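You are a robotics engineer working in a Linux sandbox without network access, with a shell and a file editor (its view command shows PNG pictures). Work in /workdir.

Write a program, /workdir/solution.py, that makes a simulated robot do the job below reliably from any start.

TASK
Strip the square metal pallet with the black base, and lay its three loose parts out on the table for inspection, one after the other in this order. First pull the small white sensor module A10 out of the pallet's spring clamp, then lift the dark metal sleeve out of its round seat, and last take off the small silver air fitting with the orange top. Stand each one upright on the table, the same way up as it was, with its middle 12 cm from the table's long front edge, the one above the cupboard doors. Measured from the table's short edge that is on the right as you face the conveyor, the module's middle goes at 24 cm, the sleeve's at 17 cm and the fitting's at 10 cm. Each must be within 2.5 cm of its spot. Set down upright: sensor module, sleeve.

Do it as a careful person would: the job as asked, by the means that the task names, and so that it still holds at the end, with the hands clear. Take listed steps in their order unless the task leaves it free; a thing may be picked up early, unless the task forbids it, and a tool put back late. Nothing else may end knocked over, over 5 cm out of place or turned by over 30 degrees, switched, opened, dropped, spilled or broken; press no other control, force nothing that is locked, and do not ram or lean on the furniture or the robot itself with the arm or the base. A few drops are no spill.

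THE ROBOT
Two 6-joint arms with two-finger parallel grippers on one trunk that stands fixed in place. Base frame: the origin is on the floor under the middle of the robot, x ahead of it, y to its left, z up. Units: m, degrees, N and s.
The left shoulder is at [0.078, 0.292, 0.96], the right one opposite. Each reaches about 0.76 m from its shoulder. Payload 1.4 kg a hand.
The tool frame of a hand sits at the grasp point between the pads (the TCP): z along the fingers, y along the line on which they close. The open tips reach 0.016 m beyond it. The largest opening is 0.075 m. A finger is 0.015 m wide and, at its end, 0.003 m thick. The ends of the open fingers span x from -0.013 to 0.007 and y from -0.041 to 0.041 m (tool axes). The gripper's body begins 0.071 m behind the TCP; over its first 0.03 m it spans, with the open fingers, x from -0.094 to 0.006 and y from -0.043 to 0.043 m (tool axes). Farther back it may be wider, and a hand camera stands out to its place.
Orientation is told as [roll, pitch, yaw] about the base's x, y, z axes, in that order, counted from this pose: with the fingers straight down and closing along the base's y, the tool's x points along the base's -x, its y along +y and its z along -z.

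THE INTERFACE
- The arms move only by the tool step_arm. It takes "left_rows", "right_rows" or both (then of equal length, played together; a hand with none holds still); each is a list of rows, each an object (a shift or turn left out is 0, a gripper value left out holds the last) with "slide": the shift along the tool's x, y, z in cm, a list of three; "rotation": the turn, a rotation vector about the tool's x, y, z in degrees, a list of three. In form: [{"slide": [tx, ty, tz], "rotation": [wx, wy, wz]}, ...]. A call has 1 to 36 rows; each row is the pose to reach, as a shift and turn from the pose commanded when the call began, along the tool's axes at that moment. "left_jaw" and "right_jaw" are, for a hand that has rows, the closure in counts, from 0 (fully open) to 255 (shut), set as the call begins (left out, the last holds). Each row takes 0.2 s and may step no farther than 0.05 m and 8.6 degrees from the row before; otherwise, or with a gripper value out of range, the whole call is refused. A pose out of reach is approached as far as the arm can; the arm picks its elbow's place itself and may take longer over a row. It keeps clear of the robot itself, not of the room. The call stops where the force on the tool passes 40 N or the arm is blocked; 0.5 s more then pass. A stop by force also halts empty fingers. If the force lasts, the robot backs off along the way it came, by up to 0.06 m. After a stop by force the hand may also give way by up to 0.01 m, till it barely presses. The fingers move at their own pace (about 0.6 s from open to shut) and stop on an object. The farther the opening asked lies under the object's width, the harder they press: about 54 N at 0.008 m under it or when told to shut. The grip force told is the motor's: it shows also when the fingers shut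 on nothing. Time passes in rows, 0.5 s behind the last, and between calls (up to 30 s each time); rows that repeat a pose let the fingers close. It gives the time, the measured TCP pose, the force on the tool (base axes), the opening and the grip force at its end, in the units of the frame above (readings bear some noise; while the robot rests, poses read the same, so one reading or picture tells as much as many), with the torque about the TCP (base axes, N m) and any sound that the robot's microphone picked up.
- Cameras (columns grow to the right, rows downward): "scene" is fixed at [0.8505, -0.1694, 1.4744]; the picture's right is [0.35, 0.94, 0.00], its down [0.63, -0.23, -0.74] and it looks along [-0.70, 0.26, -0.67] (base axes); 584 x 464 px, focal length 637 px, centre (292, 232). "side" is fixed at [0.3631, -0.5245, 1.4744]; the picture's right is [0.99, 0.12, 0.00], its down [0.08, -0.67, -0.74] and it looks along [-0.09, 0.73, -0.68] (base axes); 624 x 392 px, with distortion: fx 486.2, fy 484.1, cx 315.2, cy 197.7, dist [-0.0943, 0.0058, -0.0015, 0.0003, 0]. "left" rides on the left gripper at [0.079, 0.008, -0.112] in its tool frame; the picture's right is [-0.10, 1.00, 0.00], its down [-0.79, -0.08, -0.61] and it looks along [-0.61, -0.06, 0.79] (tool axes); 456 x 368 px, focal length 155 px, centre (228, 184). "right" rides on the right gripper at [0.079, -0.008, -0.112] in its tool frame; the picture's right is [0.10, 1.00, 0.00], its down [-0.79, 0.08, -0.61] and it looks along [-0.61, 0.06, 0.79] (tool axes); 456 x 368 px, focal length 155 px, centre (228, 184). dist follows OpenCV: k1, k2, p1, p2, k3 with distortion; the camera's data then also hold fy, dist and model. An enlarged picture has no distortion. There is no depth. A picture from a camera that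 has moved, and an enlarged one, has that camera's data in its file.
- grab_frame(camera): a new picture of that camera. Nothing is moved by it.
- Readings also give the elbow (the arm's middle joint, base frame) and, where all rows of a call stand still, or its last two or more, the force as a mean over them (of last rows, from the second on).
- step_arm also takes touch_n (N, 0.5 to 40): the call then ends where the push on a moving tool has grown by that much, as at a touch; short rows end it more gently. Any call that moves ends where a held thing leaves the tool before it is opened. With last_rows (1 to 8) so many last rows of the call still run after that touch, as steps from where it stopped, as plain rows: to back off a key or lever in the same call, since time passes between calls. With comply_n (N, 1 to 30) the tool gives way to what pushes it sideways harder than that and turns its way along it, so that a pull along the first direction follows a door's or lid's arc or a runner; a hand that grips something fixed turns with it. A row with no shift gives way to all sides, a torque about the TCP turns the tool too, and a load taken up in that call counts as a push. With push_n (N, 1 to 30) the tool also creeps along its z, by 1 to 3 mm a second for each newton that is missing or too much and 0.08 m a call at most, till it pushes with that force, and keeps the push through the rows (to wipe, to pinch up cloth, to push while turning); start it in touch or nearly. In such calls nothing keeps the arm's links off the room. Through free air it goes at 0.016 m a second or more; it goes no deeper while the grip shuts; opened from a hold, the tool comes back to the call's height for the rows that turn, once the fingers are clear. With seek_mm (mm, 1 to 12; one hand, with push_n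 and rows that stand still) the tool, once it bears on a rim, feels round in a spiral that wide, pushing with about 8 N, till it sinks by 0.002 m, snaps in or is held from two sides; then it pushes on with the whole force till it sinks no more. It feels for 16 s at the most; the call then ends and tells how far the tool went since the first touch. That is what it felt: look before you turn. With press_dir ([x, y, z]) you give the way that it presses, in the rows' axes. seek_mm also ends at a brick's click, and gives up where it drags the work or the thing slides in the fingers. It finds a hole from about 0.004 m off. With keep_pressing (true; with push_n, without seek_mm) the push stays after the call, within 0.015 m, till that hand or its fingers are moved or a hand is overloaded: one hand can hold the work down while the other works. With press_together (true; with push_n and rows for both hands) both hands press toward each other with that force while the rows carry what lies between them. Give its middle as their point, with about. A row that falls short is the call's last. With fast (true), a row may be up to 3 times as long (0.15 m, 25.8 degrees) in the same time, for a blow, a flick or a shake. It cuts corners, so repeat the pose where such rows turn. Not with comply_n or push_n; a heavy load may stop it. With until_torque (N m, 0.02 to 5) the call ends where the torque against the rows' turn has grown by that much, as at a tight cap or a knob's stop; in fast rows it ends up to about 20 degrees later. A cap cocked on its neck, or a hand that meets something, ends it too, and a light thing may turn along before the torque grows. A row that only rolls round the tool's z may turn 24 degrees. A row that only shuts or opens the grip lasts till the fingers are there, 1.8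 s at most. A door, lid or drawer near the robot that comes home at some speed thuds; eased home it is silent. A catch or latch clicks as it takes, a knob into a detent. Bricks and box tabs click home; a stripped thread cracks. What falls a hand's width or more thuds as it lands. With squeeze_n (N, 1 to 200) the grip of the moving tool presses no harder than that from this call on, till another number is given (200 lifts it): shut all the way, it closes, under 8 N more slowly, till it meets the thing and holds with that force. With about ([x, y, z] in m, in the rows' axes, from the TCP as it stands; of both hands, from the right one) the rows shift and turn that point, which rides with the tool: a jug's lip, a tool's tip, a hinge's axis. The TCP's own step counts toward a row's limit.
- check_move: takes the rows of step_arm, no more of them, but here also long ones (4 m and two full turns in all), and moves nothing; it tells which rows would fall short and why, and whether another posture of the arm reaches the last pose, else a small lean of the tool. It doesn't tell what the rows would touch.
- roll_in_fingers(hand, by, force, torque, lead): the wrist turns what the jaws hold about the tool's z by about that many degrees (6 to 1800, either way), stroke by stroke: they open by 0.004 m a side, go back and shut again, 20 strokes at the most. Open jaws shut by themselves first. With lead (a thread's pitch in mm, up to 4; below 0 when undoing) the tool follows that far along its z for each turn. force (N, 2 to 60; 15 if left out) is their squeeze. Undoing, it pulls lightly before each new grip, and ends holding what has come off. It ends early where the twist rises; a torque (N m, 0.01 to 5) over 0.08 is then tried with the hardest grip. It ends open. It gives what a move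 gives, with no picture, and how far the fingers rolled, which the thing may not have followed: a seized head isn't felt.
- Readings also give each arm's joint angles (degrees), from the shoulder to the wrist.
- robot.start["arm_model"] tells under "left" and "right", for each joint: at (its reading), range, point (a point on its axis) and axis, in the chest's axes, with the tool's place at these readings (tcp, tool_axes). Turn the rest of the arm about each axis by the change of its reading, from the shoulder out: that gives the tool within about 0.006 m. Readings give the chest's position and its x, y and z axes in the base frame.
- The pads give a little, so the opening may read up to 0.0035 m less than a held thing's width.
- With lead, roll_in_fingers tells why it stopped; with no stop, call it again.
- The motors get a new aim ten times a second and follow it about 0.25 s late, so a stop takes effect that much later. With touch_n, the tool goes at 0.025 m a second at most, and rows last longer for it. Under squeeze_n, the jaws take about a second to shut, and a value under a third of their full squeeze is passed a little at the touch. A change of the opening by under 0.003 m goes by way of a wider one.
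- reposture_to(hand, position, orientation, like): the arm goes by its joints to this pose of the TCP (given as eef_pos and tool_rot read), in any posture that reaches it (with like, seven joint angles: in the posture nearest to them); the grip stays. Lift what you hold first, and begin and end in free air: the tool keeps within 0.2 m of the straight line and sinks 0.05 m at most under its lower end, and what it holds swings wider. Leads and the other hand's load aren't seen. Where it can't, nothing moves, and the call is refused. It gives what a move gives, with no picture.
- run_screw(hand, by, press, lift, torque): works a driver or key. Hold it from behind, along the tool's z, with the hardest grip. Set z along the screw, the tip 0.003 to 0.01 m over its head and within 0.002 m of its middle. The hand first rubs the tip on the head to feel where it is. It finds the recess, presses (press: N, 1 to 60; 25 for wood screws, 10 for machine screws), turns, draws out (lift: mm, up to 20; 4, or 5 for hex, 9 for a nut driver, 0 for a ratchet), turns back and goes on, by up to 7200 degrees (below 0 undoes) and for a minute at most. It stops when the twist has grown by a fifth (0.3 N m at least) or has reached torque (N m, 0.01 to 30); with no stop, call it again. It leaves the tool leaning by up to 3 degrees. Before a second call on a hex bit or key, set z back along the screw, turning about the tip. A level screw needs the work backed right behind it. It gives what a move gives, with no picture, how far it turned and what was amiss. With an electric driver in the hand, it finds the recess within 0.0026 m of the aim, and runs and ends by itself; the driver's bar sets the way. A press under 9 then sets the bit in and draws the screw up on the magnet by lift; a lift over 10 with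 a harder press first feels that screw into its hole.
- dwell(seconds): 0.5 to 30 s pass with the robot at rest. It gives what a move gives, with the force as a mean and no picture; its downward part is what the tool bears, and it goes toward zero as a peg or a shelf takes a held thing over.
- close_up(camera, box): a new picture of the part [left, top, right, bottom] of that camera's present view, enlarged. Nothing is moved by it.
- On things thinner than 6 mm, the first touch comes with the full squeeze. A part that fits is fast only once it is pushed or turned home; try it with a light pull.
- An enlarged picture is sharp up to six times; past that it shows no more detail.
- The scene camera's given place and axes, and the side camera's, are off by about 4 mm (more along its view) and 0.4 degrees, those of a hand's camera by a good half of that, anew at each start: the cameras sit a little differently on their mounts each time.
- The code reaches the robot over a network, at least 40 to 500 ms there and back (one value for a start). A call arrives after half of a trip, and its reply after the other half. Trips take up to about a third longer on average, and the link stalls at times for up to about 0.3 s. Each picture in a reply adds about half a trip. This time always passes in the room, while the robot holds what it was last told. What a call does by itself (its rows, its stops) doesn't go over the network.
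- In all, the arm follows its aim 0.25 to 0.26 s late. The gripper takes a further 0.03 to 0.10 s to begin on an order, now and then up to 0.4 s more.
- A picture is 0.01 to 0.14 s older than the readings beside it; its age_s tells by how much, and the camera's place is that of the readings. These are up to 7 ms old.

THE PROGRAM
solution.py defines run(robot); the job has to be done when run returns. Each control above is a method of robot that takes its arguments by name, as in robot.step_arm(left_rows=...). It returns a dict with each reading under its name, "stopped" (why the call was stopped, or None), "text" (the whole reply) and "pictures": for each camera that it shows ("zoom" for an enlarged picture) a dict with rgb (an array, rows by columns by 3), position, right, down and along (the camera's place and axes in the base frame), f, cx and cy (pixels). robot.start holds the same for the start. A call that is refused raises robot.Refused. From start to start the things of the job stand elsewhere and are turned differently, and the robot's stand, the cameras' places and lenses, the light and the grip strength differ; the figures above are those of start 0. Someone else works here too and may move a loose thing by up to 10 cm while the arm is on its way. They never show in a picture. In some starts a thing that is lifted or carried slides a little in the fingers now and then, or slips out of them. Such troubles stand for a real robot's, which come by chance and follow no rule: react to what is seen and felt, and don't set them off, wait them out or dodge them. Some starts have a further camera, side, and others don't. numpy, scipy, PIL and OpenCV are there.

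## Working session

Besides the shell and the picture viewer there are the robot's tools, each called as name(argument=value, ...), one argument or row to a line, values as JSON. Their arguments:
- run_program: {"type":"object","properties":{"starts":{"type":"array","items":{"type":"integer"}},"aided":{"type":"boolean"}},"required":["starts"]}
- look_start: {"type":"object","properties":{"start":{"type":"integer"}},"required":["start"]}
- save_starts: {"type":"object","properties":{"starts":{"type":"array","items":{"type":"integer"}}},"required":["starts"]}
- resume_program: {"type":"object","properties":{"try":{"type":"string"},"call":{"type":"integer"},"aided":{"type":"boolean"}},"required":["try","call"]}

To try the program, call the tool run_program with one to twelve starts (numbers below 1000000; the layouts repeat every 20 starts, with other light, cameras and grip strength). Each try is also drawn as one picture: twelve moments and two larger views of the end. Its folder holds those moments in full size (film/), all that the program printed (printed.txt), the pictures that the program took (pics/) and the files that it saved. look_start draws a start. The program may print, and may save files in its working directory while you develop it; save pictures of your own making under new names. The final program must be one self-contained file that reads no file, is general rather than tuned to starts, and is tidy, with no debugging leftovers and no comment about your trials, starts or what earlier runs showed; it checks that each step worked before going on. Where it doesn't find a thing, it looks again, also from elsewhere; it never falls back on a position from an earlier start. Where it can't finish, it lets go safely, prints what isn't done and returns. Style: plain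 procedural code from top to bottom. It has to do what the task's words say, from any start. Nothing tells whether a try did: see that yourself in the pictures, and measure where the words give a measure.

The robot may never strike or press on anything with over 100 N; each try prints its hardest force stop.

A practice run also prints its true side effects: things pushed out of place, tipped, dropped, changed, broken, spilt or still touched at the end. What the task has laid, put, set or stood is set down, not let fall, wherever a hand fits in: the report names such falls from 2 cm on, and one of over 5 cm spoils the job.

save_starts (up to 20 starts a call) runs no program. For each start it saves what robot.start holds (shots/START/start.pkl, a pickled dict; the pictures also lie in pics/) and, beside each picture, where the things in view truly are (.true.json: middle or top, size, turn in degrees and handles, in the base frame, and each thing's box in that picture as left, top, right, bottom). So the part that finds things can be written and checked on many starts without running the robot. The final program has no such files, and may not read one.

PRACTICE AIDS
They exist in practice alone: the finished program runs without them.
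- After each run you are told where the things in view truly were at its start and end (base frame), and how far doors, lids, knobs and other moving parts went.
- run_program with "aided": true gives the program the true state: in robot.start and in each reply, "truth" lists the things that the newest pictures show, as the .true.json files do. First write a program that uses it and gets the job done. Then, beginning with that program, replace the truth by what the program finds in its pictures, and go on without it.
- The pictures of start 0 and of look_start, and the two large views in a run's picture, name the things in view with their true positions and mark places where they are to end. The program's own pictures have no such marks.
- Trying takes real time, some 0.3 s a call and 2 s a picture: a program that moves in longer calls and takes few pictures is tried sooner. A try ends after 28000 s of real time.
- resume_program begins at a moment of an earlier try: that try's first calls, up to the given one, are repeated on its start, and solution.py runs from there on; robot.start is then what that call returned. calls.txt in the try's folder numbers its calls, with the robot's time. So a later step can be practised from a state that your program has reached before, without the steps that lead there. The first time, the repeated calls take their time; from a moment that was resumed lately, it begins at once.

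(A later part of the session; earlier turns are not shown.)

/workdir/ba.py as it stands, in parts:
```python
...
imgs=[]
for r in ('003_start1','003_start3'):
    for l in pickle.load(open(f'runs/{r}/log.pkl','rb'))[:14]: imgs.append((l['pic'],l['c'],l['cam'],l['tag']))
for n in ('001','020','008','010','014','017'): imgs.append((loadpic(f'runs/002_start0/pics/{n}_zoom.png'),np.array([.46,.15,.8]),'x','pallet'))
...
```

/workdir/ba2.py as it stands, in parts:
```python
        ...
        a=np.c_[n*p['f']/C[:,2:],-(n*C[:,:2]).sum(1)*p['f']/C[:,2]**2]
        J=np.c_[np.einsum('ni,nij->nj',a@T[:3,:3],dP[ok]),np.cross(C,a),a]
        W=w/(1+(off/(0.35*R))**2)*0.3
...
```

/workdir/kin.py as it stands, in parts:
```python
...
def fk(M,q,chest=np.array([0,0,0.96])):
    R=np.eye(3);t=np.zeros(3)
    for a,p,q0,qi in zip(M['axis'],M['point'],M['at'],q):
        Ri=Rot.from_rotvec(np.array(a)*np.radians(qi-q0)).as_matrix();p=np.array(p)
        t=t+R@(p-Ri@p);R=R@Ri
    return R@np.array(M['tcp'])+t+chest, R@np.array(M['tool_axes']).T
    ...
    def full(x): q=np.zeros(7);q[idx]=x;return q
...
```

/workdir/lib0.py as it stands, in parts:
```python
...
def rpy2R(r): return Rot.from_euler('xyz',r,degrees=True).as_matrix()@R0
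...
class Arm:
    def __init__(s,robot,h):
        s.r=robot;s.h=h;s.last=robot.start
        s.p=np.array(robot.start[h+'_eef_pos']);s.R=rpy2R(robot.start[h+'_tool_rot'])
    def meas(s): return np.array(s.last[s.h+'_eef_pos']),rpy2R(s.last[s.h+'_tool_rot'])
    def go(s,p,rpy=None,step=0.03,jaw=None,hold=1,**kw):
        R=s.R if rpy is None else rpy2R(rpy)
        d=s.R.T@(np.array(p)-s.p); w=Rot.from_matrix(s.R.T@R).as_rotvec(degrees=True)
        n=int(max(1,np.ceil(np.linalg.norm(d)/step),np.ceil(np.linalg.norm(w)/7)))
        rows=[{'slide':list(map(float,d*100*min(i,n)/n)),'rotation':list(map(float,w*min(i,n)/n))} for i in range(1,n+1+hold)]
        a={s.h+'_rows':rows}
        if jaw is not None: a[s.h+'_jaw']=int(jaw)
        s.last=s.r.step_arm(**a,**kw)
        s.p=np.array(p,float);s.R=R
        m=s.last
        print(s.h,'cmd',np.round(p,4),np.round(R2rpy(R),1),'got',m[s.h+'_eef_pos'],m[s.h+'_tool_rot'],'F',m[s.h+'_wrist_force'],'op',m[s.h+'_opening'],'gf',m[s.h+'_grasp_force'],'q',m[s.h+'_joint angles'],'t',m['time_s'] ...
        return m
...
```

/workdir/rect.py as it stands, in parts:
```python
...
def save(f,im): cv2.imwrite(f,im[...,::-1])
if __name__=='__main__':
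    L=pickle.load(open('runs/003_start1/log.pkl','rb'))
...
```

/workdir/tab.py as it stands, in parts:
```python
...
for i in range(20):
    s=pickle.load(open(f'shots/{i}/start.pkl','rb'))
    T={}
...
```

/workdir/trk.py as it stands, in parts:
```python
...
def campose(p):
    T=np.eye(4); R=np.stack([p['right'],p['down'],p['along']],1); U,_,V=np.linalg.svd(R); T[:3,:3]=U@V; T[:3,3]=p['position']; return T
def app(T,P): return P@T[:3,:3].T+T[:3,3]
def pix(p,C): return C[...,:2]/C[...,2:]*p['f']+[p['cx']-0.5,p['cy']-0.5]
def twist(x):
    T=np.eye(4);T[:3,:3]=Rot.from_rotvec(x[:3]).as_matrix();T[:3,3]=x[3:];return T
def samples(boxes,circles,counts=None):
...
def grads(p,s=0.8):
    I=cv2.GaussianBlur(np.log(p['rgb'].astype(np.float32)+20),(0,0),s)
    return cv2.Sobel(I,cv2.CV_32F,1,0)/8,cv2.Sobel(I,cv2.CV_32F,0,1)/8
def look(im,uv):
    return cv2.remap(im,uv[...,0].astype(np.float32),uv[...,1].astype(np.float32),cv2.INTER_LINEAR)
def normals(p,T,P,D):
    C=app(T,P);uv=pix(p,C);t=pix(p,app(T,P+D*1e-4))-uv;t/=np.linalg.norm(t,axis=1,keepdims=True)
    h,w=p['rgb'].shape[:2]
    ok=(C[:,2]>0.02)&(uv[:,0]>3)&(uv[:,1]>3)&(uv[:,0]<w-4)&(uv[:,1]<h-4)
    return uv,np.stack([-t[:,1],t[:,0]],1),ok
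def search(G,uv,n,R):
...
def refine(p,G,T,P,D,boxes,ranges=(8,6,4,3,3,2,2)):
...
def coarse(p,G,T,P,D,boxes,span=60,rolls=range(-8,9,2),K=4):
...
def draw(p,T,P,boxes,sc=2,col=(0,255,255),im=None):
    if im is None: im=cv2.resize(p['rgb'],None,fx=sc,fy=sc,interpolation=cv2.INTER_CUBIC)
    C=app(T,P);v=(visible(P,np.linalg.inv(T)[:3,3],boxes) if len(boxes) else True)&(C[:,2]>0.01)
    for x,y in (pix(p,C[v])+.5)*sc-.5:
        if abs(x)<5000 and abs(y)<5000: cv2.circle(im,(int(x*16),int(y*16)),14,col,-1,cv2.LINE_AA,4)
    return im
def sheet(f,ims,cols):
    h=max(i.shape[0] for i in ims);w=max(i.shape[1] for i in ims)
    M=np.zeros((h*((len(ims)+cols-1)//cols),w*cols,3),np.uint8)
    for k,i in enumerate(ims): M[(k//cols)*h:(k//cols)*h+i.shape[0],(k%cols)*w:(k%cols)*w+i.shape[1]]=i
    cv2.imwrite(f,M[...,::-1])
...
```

View /workdir/v1.png

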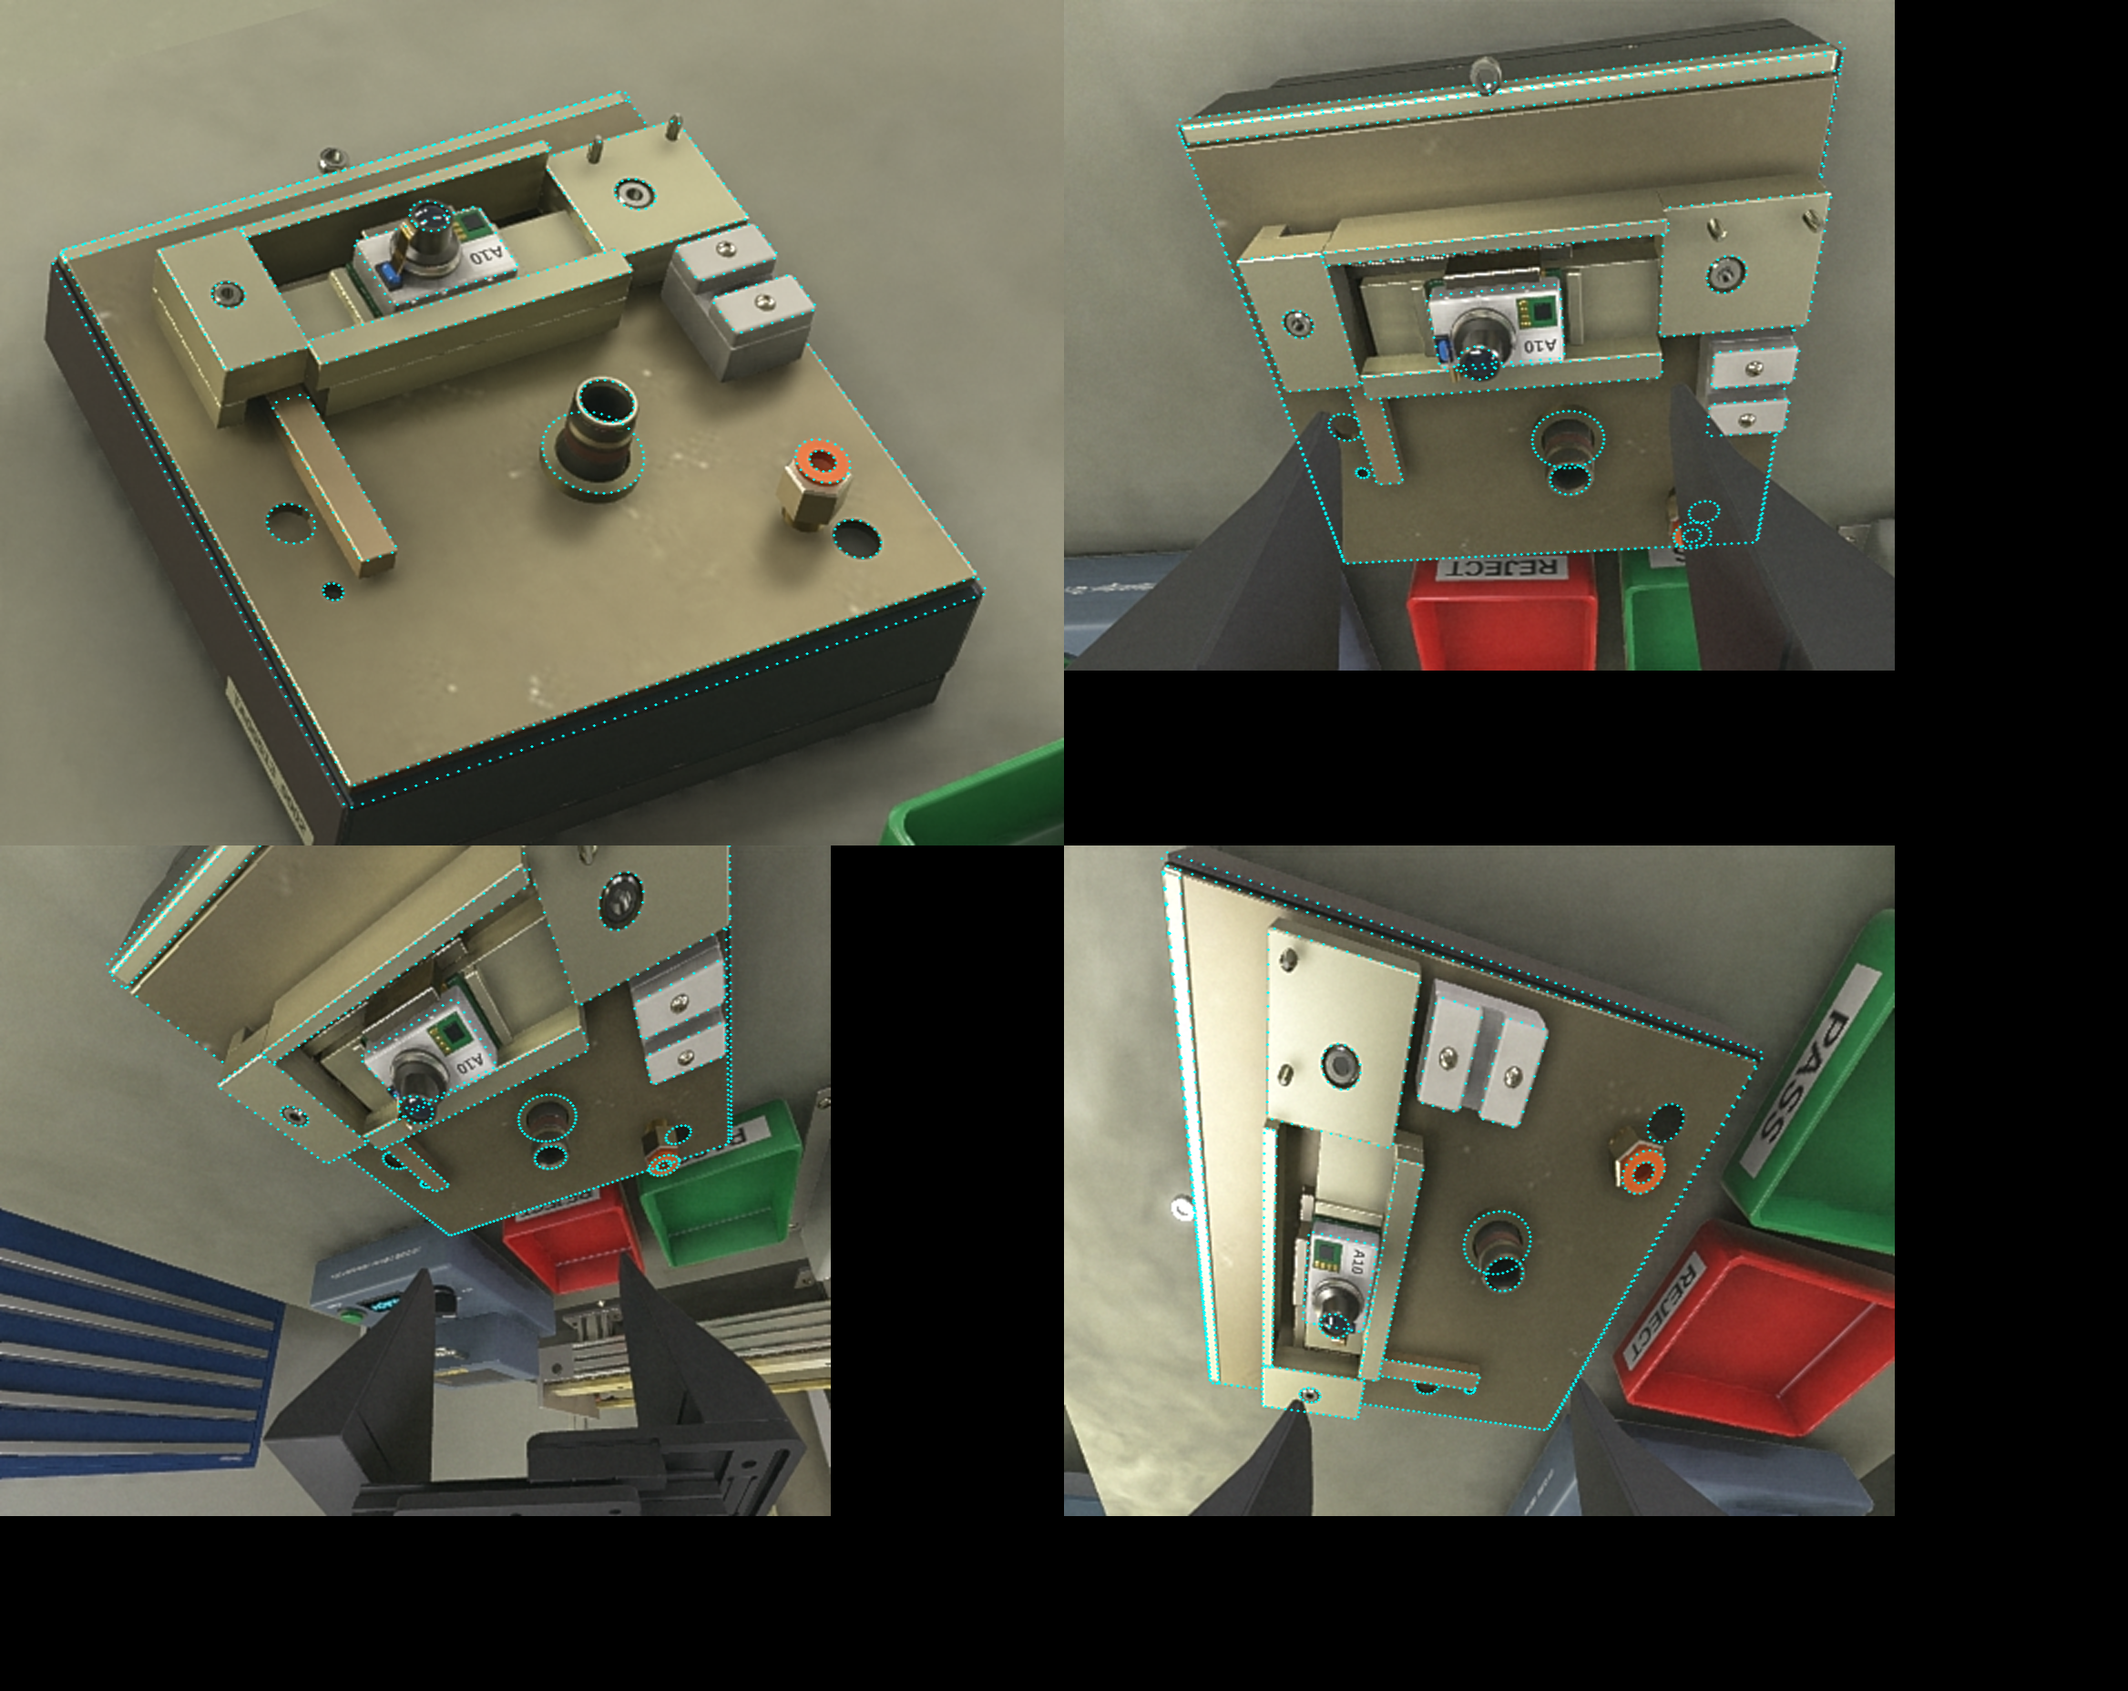

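```bash
cd /workdir; cat > fing.py <<'E'
from trk import *
from lib0 import rpy2R
def toolT(m,h):
    T=np.eye(4);T[:3,:3]=rpy2R(m[h+'_tool_rot']);T[:3,3]=m[h+'_eef_pos'];return T
if __name__=='__main__':
    np.set_printoptions(suppress=True,precision=4)
    for i in range(0,20,4):
        s=pickle.load(open(f'shots/{i}/start.pkl','rb'))
        M=np.linalg.inv(toolT(s,'left'))@campose(s['pictures']['left']);print(M[:3,3],M[:3,2],M[:3,0])
    ims=[]
    for r in ('003_start1','003_start3'):
        L=pickle.load(open(f'runs/{r}/log.pkl','rb'));l=L[18];p=l['pic']
        M=np.linalg.inv(toolT(l['read'],'left'))@campose(p);print(M[:3,3],M[:3,2],M[:3,0])
        for y in(-.0375,.0375):
            x=np.arange(-.05,.02,.0001);z=np.arange(-.05,.03,.0001);Z,X=np.meshgrid(z,x,indexing='ij')
            uv=pix(p,app(np.linalg.inv(M),np.stack([X,X*0+y,Z],-1)))
            im=look(p['rgb'],uv);im=(255*(im/255.)**.6).astype(np.uint8)
            for g in range(-50,30,10):
                im[int((g+50)*10),::3]=(0,255,255);cv2.putText(im,str(g),(0,int((g+50)*10)),0,.4,(255,0,0))
                if g<20: im[::3,int((g+50)*10)]=(0,255,255);cv2.putText(im,str(g),(int((g+50)*10),10),0,.4,(255,0,0))
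            ims.append(im)
    sheet('v1.png',[cv2.resize(i,None,fx=.7,fy=.7,interpolation=cv2.INTER_AREA) for i in ims],4)
E
python3 fing.py
```

```text
[ 0.0786  0.007  -0.1115] [-0.6098 -0.0612  0.7902] [-0.0998  0.995   0.0001]
[ 0.0787  0.0079 -0.1116] [-0.6099 -0.0598  0.7902] [-0.0968  0.9953  0.0006]
[ 0.0784  0.0067 -0.1115] [-0.6089 -0.0604  0.7909] [-0.0989  0.9951 -0.0002]
[ 0.0805  0.0076 -0.1116] [-0.6087 -0.0587  0.7912] [-0.096   0.9954  0.0001]
[ 0.0809  0.0086 -0.1116] [-0.6081 -0.0606  0.7915] [-0.0973  0.9953  0.0015]
[ 0.0807  0.0074 -0.1113] [-0.6092 -0.0613  0.7906] [-0.0977  0.9952  0.0019]
[ 0.0792  0.0063 -0.1117] [-0.6081 -0.0593  0.7916] [-0.0974  0.9952 -0.0003]
```

View /workdir/v1.png

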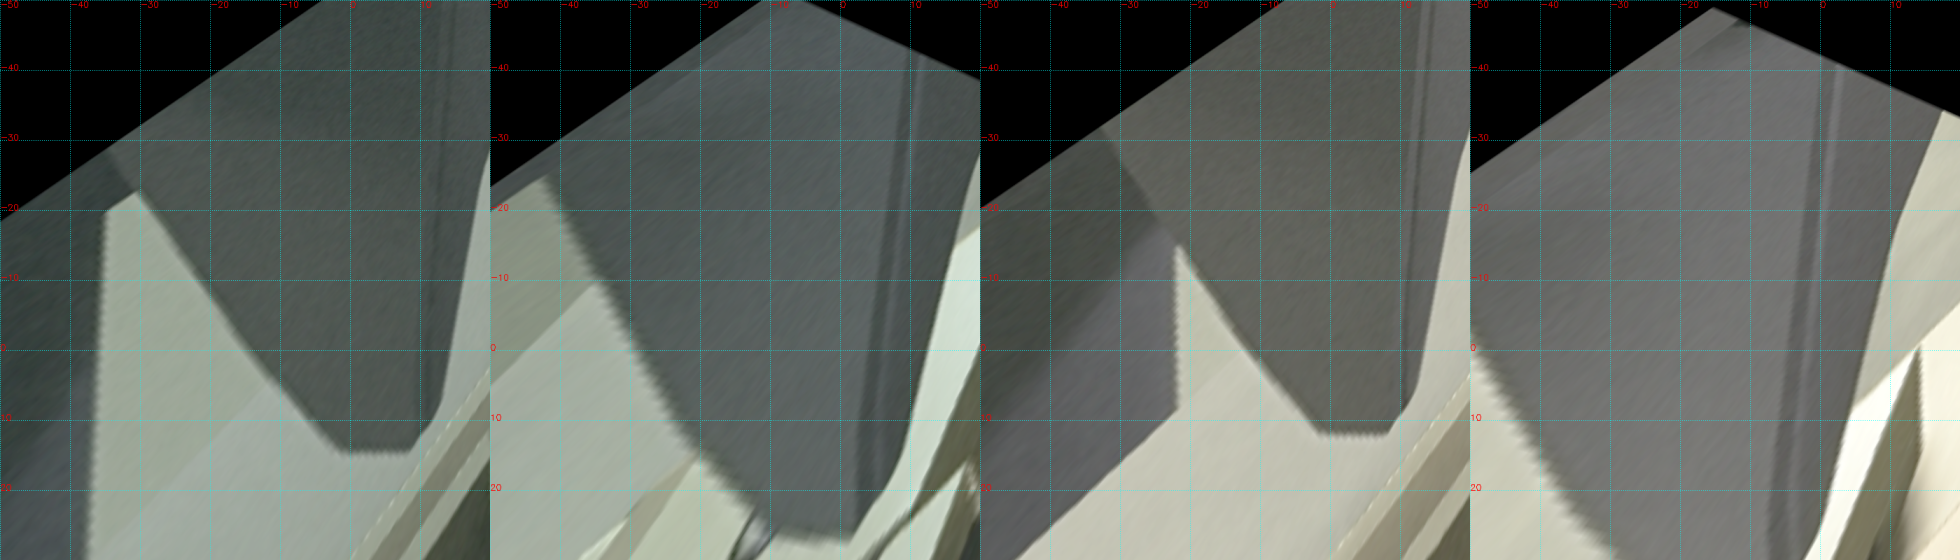

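```bash
cd /workdir; cat > fing2.py <<'E'
from trk import *
from fing import toolT
np.set_printoptions(suppress=True,precision=2,linewidth=150)
V0=np.array([[-33,2,-22],[-6,0,16],[4,0,16],[5.5,3,12],[6,7,-8],[6,22,-35]],float)
def fs(V,op):
    P=[];D=[]
    for s in(-1,1):
        W=V*[1,s,1]+[0,s*op*500,0]
        for (a,b),c in zip(zip(W[:-1],W[1:]),(16,5,4,12,12)):
            t=(np.arange(c)+.7)/(c+.4);P.append(a+t[:,None]*(b-a));D.append(np.tile((b-a)/np.linalg.norm(b-a),(c,1)))
    return np.vstack(P)/1000,np.vstack(D)
data=[]
for r in ('003_start1','003_start3'):
    L=pickle.load(open(f'runs/{r}/log.pkl','rb'))
    for k in(18,21,22,2,4,6,10,12): data.append((L[k]['pic'],np.linalg.inv(campose(L[k]['pic']))@toolT(L[k]['read'],'left'),L[k]['read']['left_opening'],r))
for i in range(20):
    s=pickle.load(open(f'shots/{i}/start.pkl','rb'))
    for h in('left','right'):
        p=dict(s['pictures'][h]);T=np.linalg.inv(campose(p))@toolT(s,h)
        p['rgb']=cv2.resize(p['rgb'][120:260,140:320],None,fx=3,fy=3,interpolation=cv2.INTER_CUBIC);p['f']*=3;p['cx']=(p['cx']-140)*3;p['cy']=(p['cy']-120)*3
        data.append((p,T,0.075,f'{i}{h}'))
grp=sorted(set(d[3] for d in data));X={g:np.zeros(6) for g in grp}
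Gs=[grads(d[0],1.2) for d in data]
V=V0.copy()
# coarse per group
for g in grp:
    k=[i for i,d in enumerate(data) if d[3]==g][0];p,T,op,_=data[k];P,D=fs(V,op)
    gm=np.linalg.norm(np.hypot(*Gs[k]),axis=2);gm=cv2.GaussianBlur(gm/(gm+.1),(0,0),2)
    best=(-1,)
    for dx in np.arange(-7,7.1,.7):
      for dy in np.arange(-7,7.1,.7):
        for dz in np.arange(-8,8.1,2):
            t=np.array([dx,dy,dz])/1000;sc=look(gm,pix(p,app(T,P)+t)[None]).mean()
            if sc>best[0]:best=(sc,t)
    X[g][3:]=best[1]
for R in(10,8,8,6,6,5,5,4,4,3,3,3):
    N=18+6*len(grp);H=np.zeros((N,N));b=np.zeros(N)
    sg=np.full(18,3.0);H[:18,:18]+=np.diag(1/sg**2);b[:18]+=(V0-V).ravel()/sg**2
    for j,g in enumerate(grp):
        i6=18+6*j+np.arange(6);w=np.array([1/np.radians(.25)**2]*3+[1/.0025**2]*3);H[i6,i6]+=w;b[i6]-=w*X[g]
    q=[]
    for (p,T,op,g),G in zip(data,Gs):
        T=twist(X[g])@T;P,D=fs(V,op)
        dP=np.stack([(fs(V+np.eye(18)[j].reshape(6,3)*.01,op)[0]-P)/.01 for j in range(18)],2)
        uv,n,ok=normals(p,T,P,D);uv,n,C=uv[ok],n[ok],app(T,P[ok]);off,w=search(G,uv,n,R)
        a=np.c_[n*p['f']/C[:,2:],-(n*C[:,:2]).sum(1)*p['f']/C[:,2]**2]
        J=np.c_[np.einsum('ni,nij->nj',a@T[:3,:3],dP[ok]),np.cross(C,a),a];W=w/(1+(off/(.35*R))**2)
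        idx=np.r_[np.arange(18),18+6*grp.index(g)+np.arange(6)];H[np.ix_(idx,idx)]+=J.T@(J*W[:,None]);b[idx]+=J.T@(W*off)
        q.append(np.mean(w*np.exp(-.5*(off/.8)**2)))
    x=np.linalg.solve(H,b);V+=x[:18].reshape(6,3)
    for j,g in enumerate(grp):X[g]+=x[18+6*j:24+6*j]
print(np.mean(q),np.min(q));print(V)
A=np.array([np.r_[np.degrees(X[g][:3]),X[g][3:]*1000] for g in grp]);print(A.mean(0),A.std(0),np.abs(A).max(0));print(A[:2])
sheet('v1.png',[draw(data[k][0],twist(X[data[k][3]])@data[k][1],fs(V,data[k][2])[0],[],1) for k in(0,1,2,8,16,17,34,43)],4)
E
python3 fing2.py
```

```text
0.5159982717348981 0.032155552889631296
[[-36.17   1.12 -19.26]
 [ -6.89  -0.1   14.26]
 [  6.31   0.29  16.38]
 [  5.63   2.62  13.72]
 [  5.6    7.32 -11.89]
 [  5.97  17.44 -36.85]]
[ 0.   -0.02 -0.   -0.22  0.05 -0.  ] [0.11 0.07 0.12 1.57 1.41 3.83] [ 0.28  0.2   0.36  3.93  3.   10.63]
[[ 0.28  0.03 -0.12 -1.72 -2.55  2.74]
 [ 0.25  0.2   0.23 -3.93 -1.22  7.77]]
```

View /workdir/v1.png

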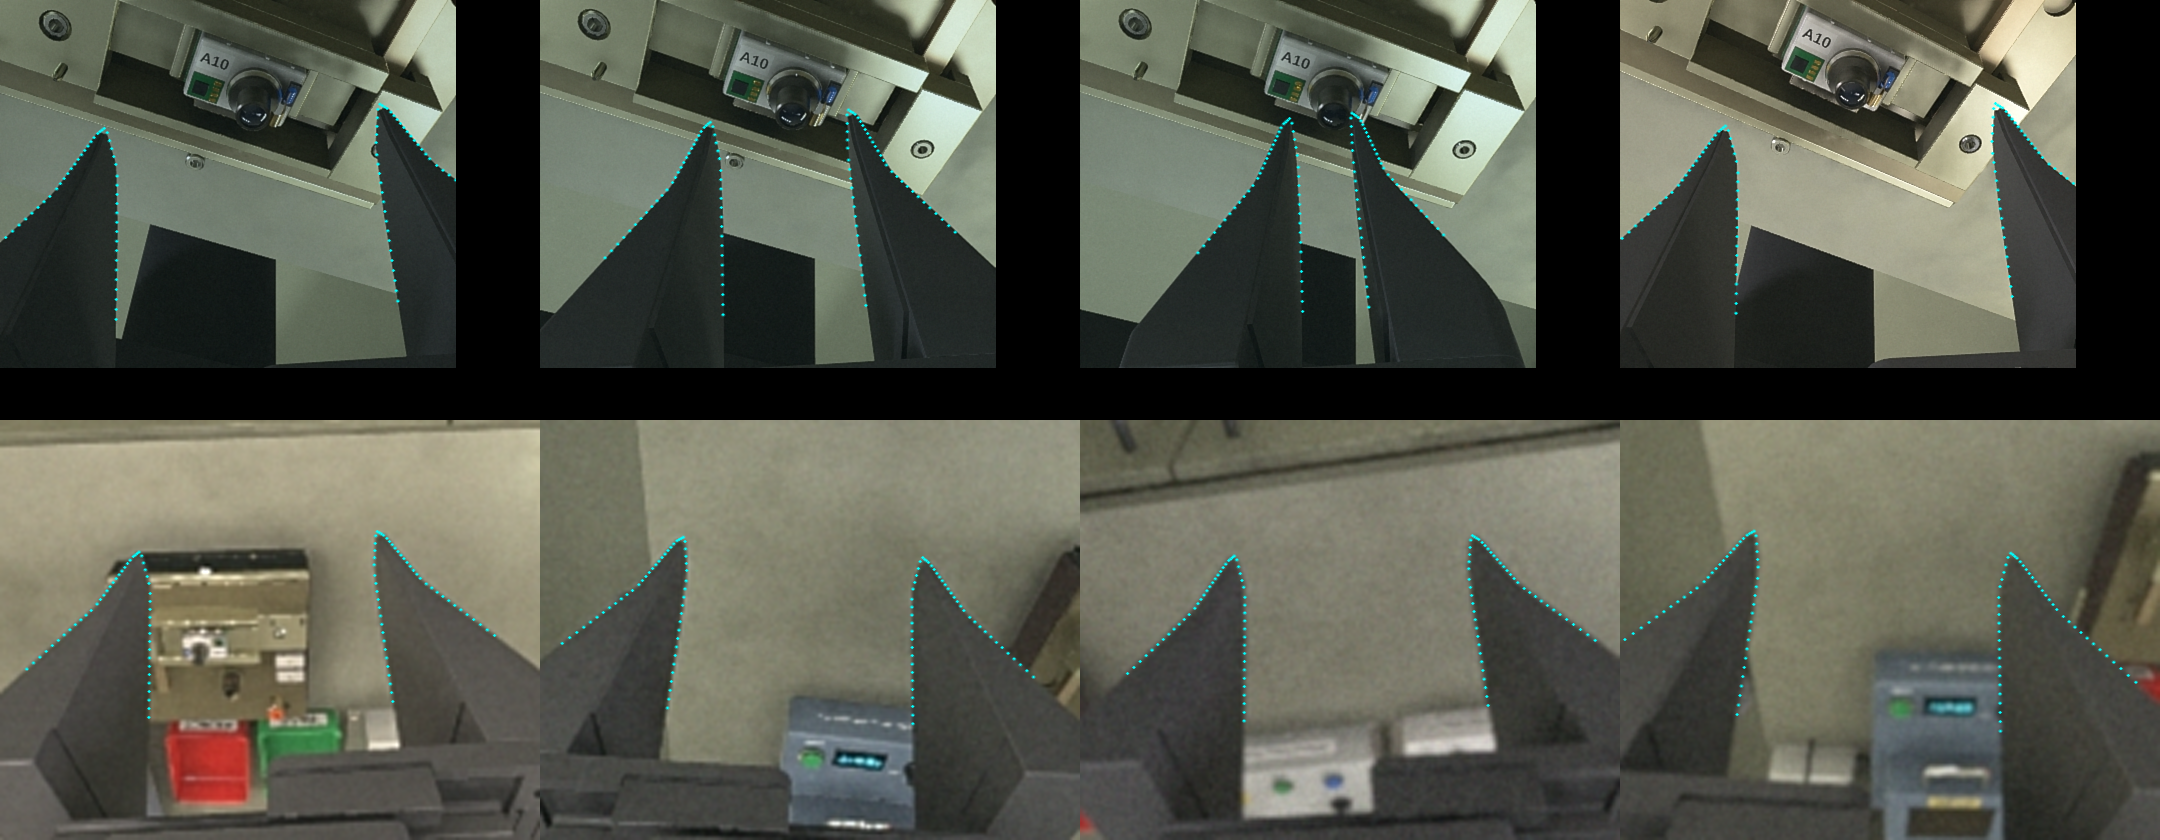

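```bash
cd /workdir; cat > sc.py <<'E'
from trk import *
from kin import fk, ik
from lib0 import rpy2R
np.set_printoptions(suppress=True,precision=2,linewidth=150)
imgs,Ts,B,Cc=pickle.load(open('ba1.pkl','rb'))
P,D,_=samples(B[1:],Cc)
out=[]
for i in range(20):
    s=pickle.load(open(f'shots/{i}/start.pkl','rb'))
    p=dict(s['pictures']['scene']);c=[t for t in json.load(open(f'shots/{i}/pics/000_scene.true.json'))['things'] if t['name']=='workpiece pallet'][0]['centre']
    W=np.eye(4);W[:3,3]=[c[0],c[1],.8];T0=np.linalg.inv(campose(p))@W
    p['rgb']=cv2.resize(p['rgb'],None,fx=2,fy=2,interpolation=cv2.INTER_CUBIC);p['f']*=2;p['cx']*=2;p['cy']*=2
    G=grads(p);T,q=max((refine(p,G,T,P,D,B) for T in coarse(p,G,T0,P,D,B,rolls=[-1,0,1])),key=lambda a:a[1])
    m=np.array([0,0,.05]);r=np.linalg.norm(app(T,m))/np.linalg.norm(app(T0,m));out.append(r)
print(np.round(out,3),np.mean(out),np.median(out),np.std(out))
s=pickle.load(open('shots/3/start.pkl','rb'));M=s['arm_model']['left']
for l in pickle.load(open('runs/003_start3/log.pkl','rb'))[2:16:2]:
    m=l['read'];p,R=fk(M,m['left_joint angles']);print((p-m['left_eef_pos'])*1000,Rot.from_matrix(R@rpy2R(m['left_tool_rot']).T).as_rotvec(degrees=True))
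E
python3 sc.py
```

```text
[1.01 1.   1.   1.01 1.   1.   0.99 0.99 1.   1.   1.   1.   0.99 1.   1.   1.   1.   1.   1.01 1.  ] 1.0010771661120748 1.0000062298998764 0.005176378053775258
[0.22 0.36 0.31] [-0.03 -0.1   0.09]
[0.21 0.01 0.04] [ 0.05 -0.07 -0.  ]
[-0.18  0.17 -0.33] [0.01 0.11 0.04]
[-0.33  0.22 -0.37] [-0.03 -0.01  0.06]
[-0.11  0.18 -0.36] [0.07 0.12 0.02]
[-0.13 -0.32 -0.38] [-0.01  0.03 -0.1 ]
[ 0.21 -0.56  0.1 ] [-0.01 -0.04 -0.1 ]
```

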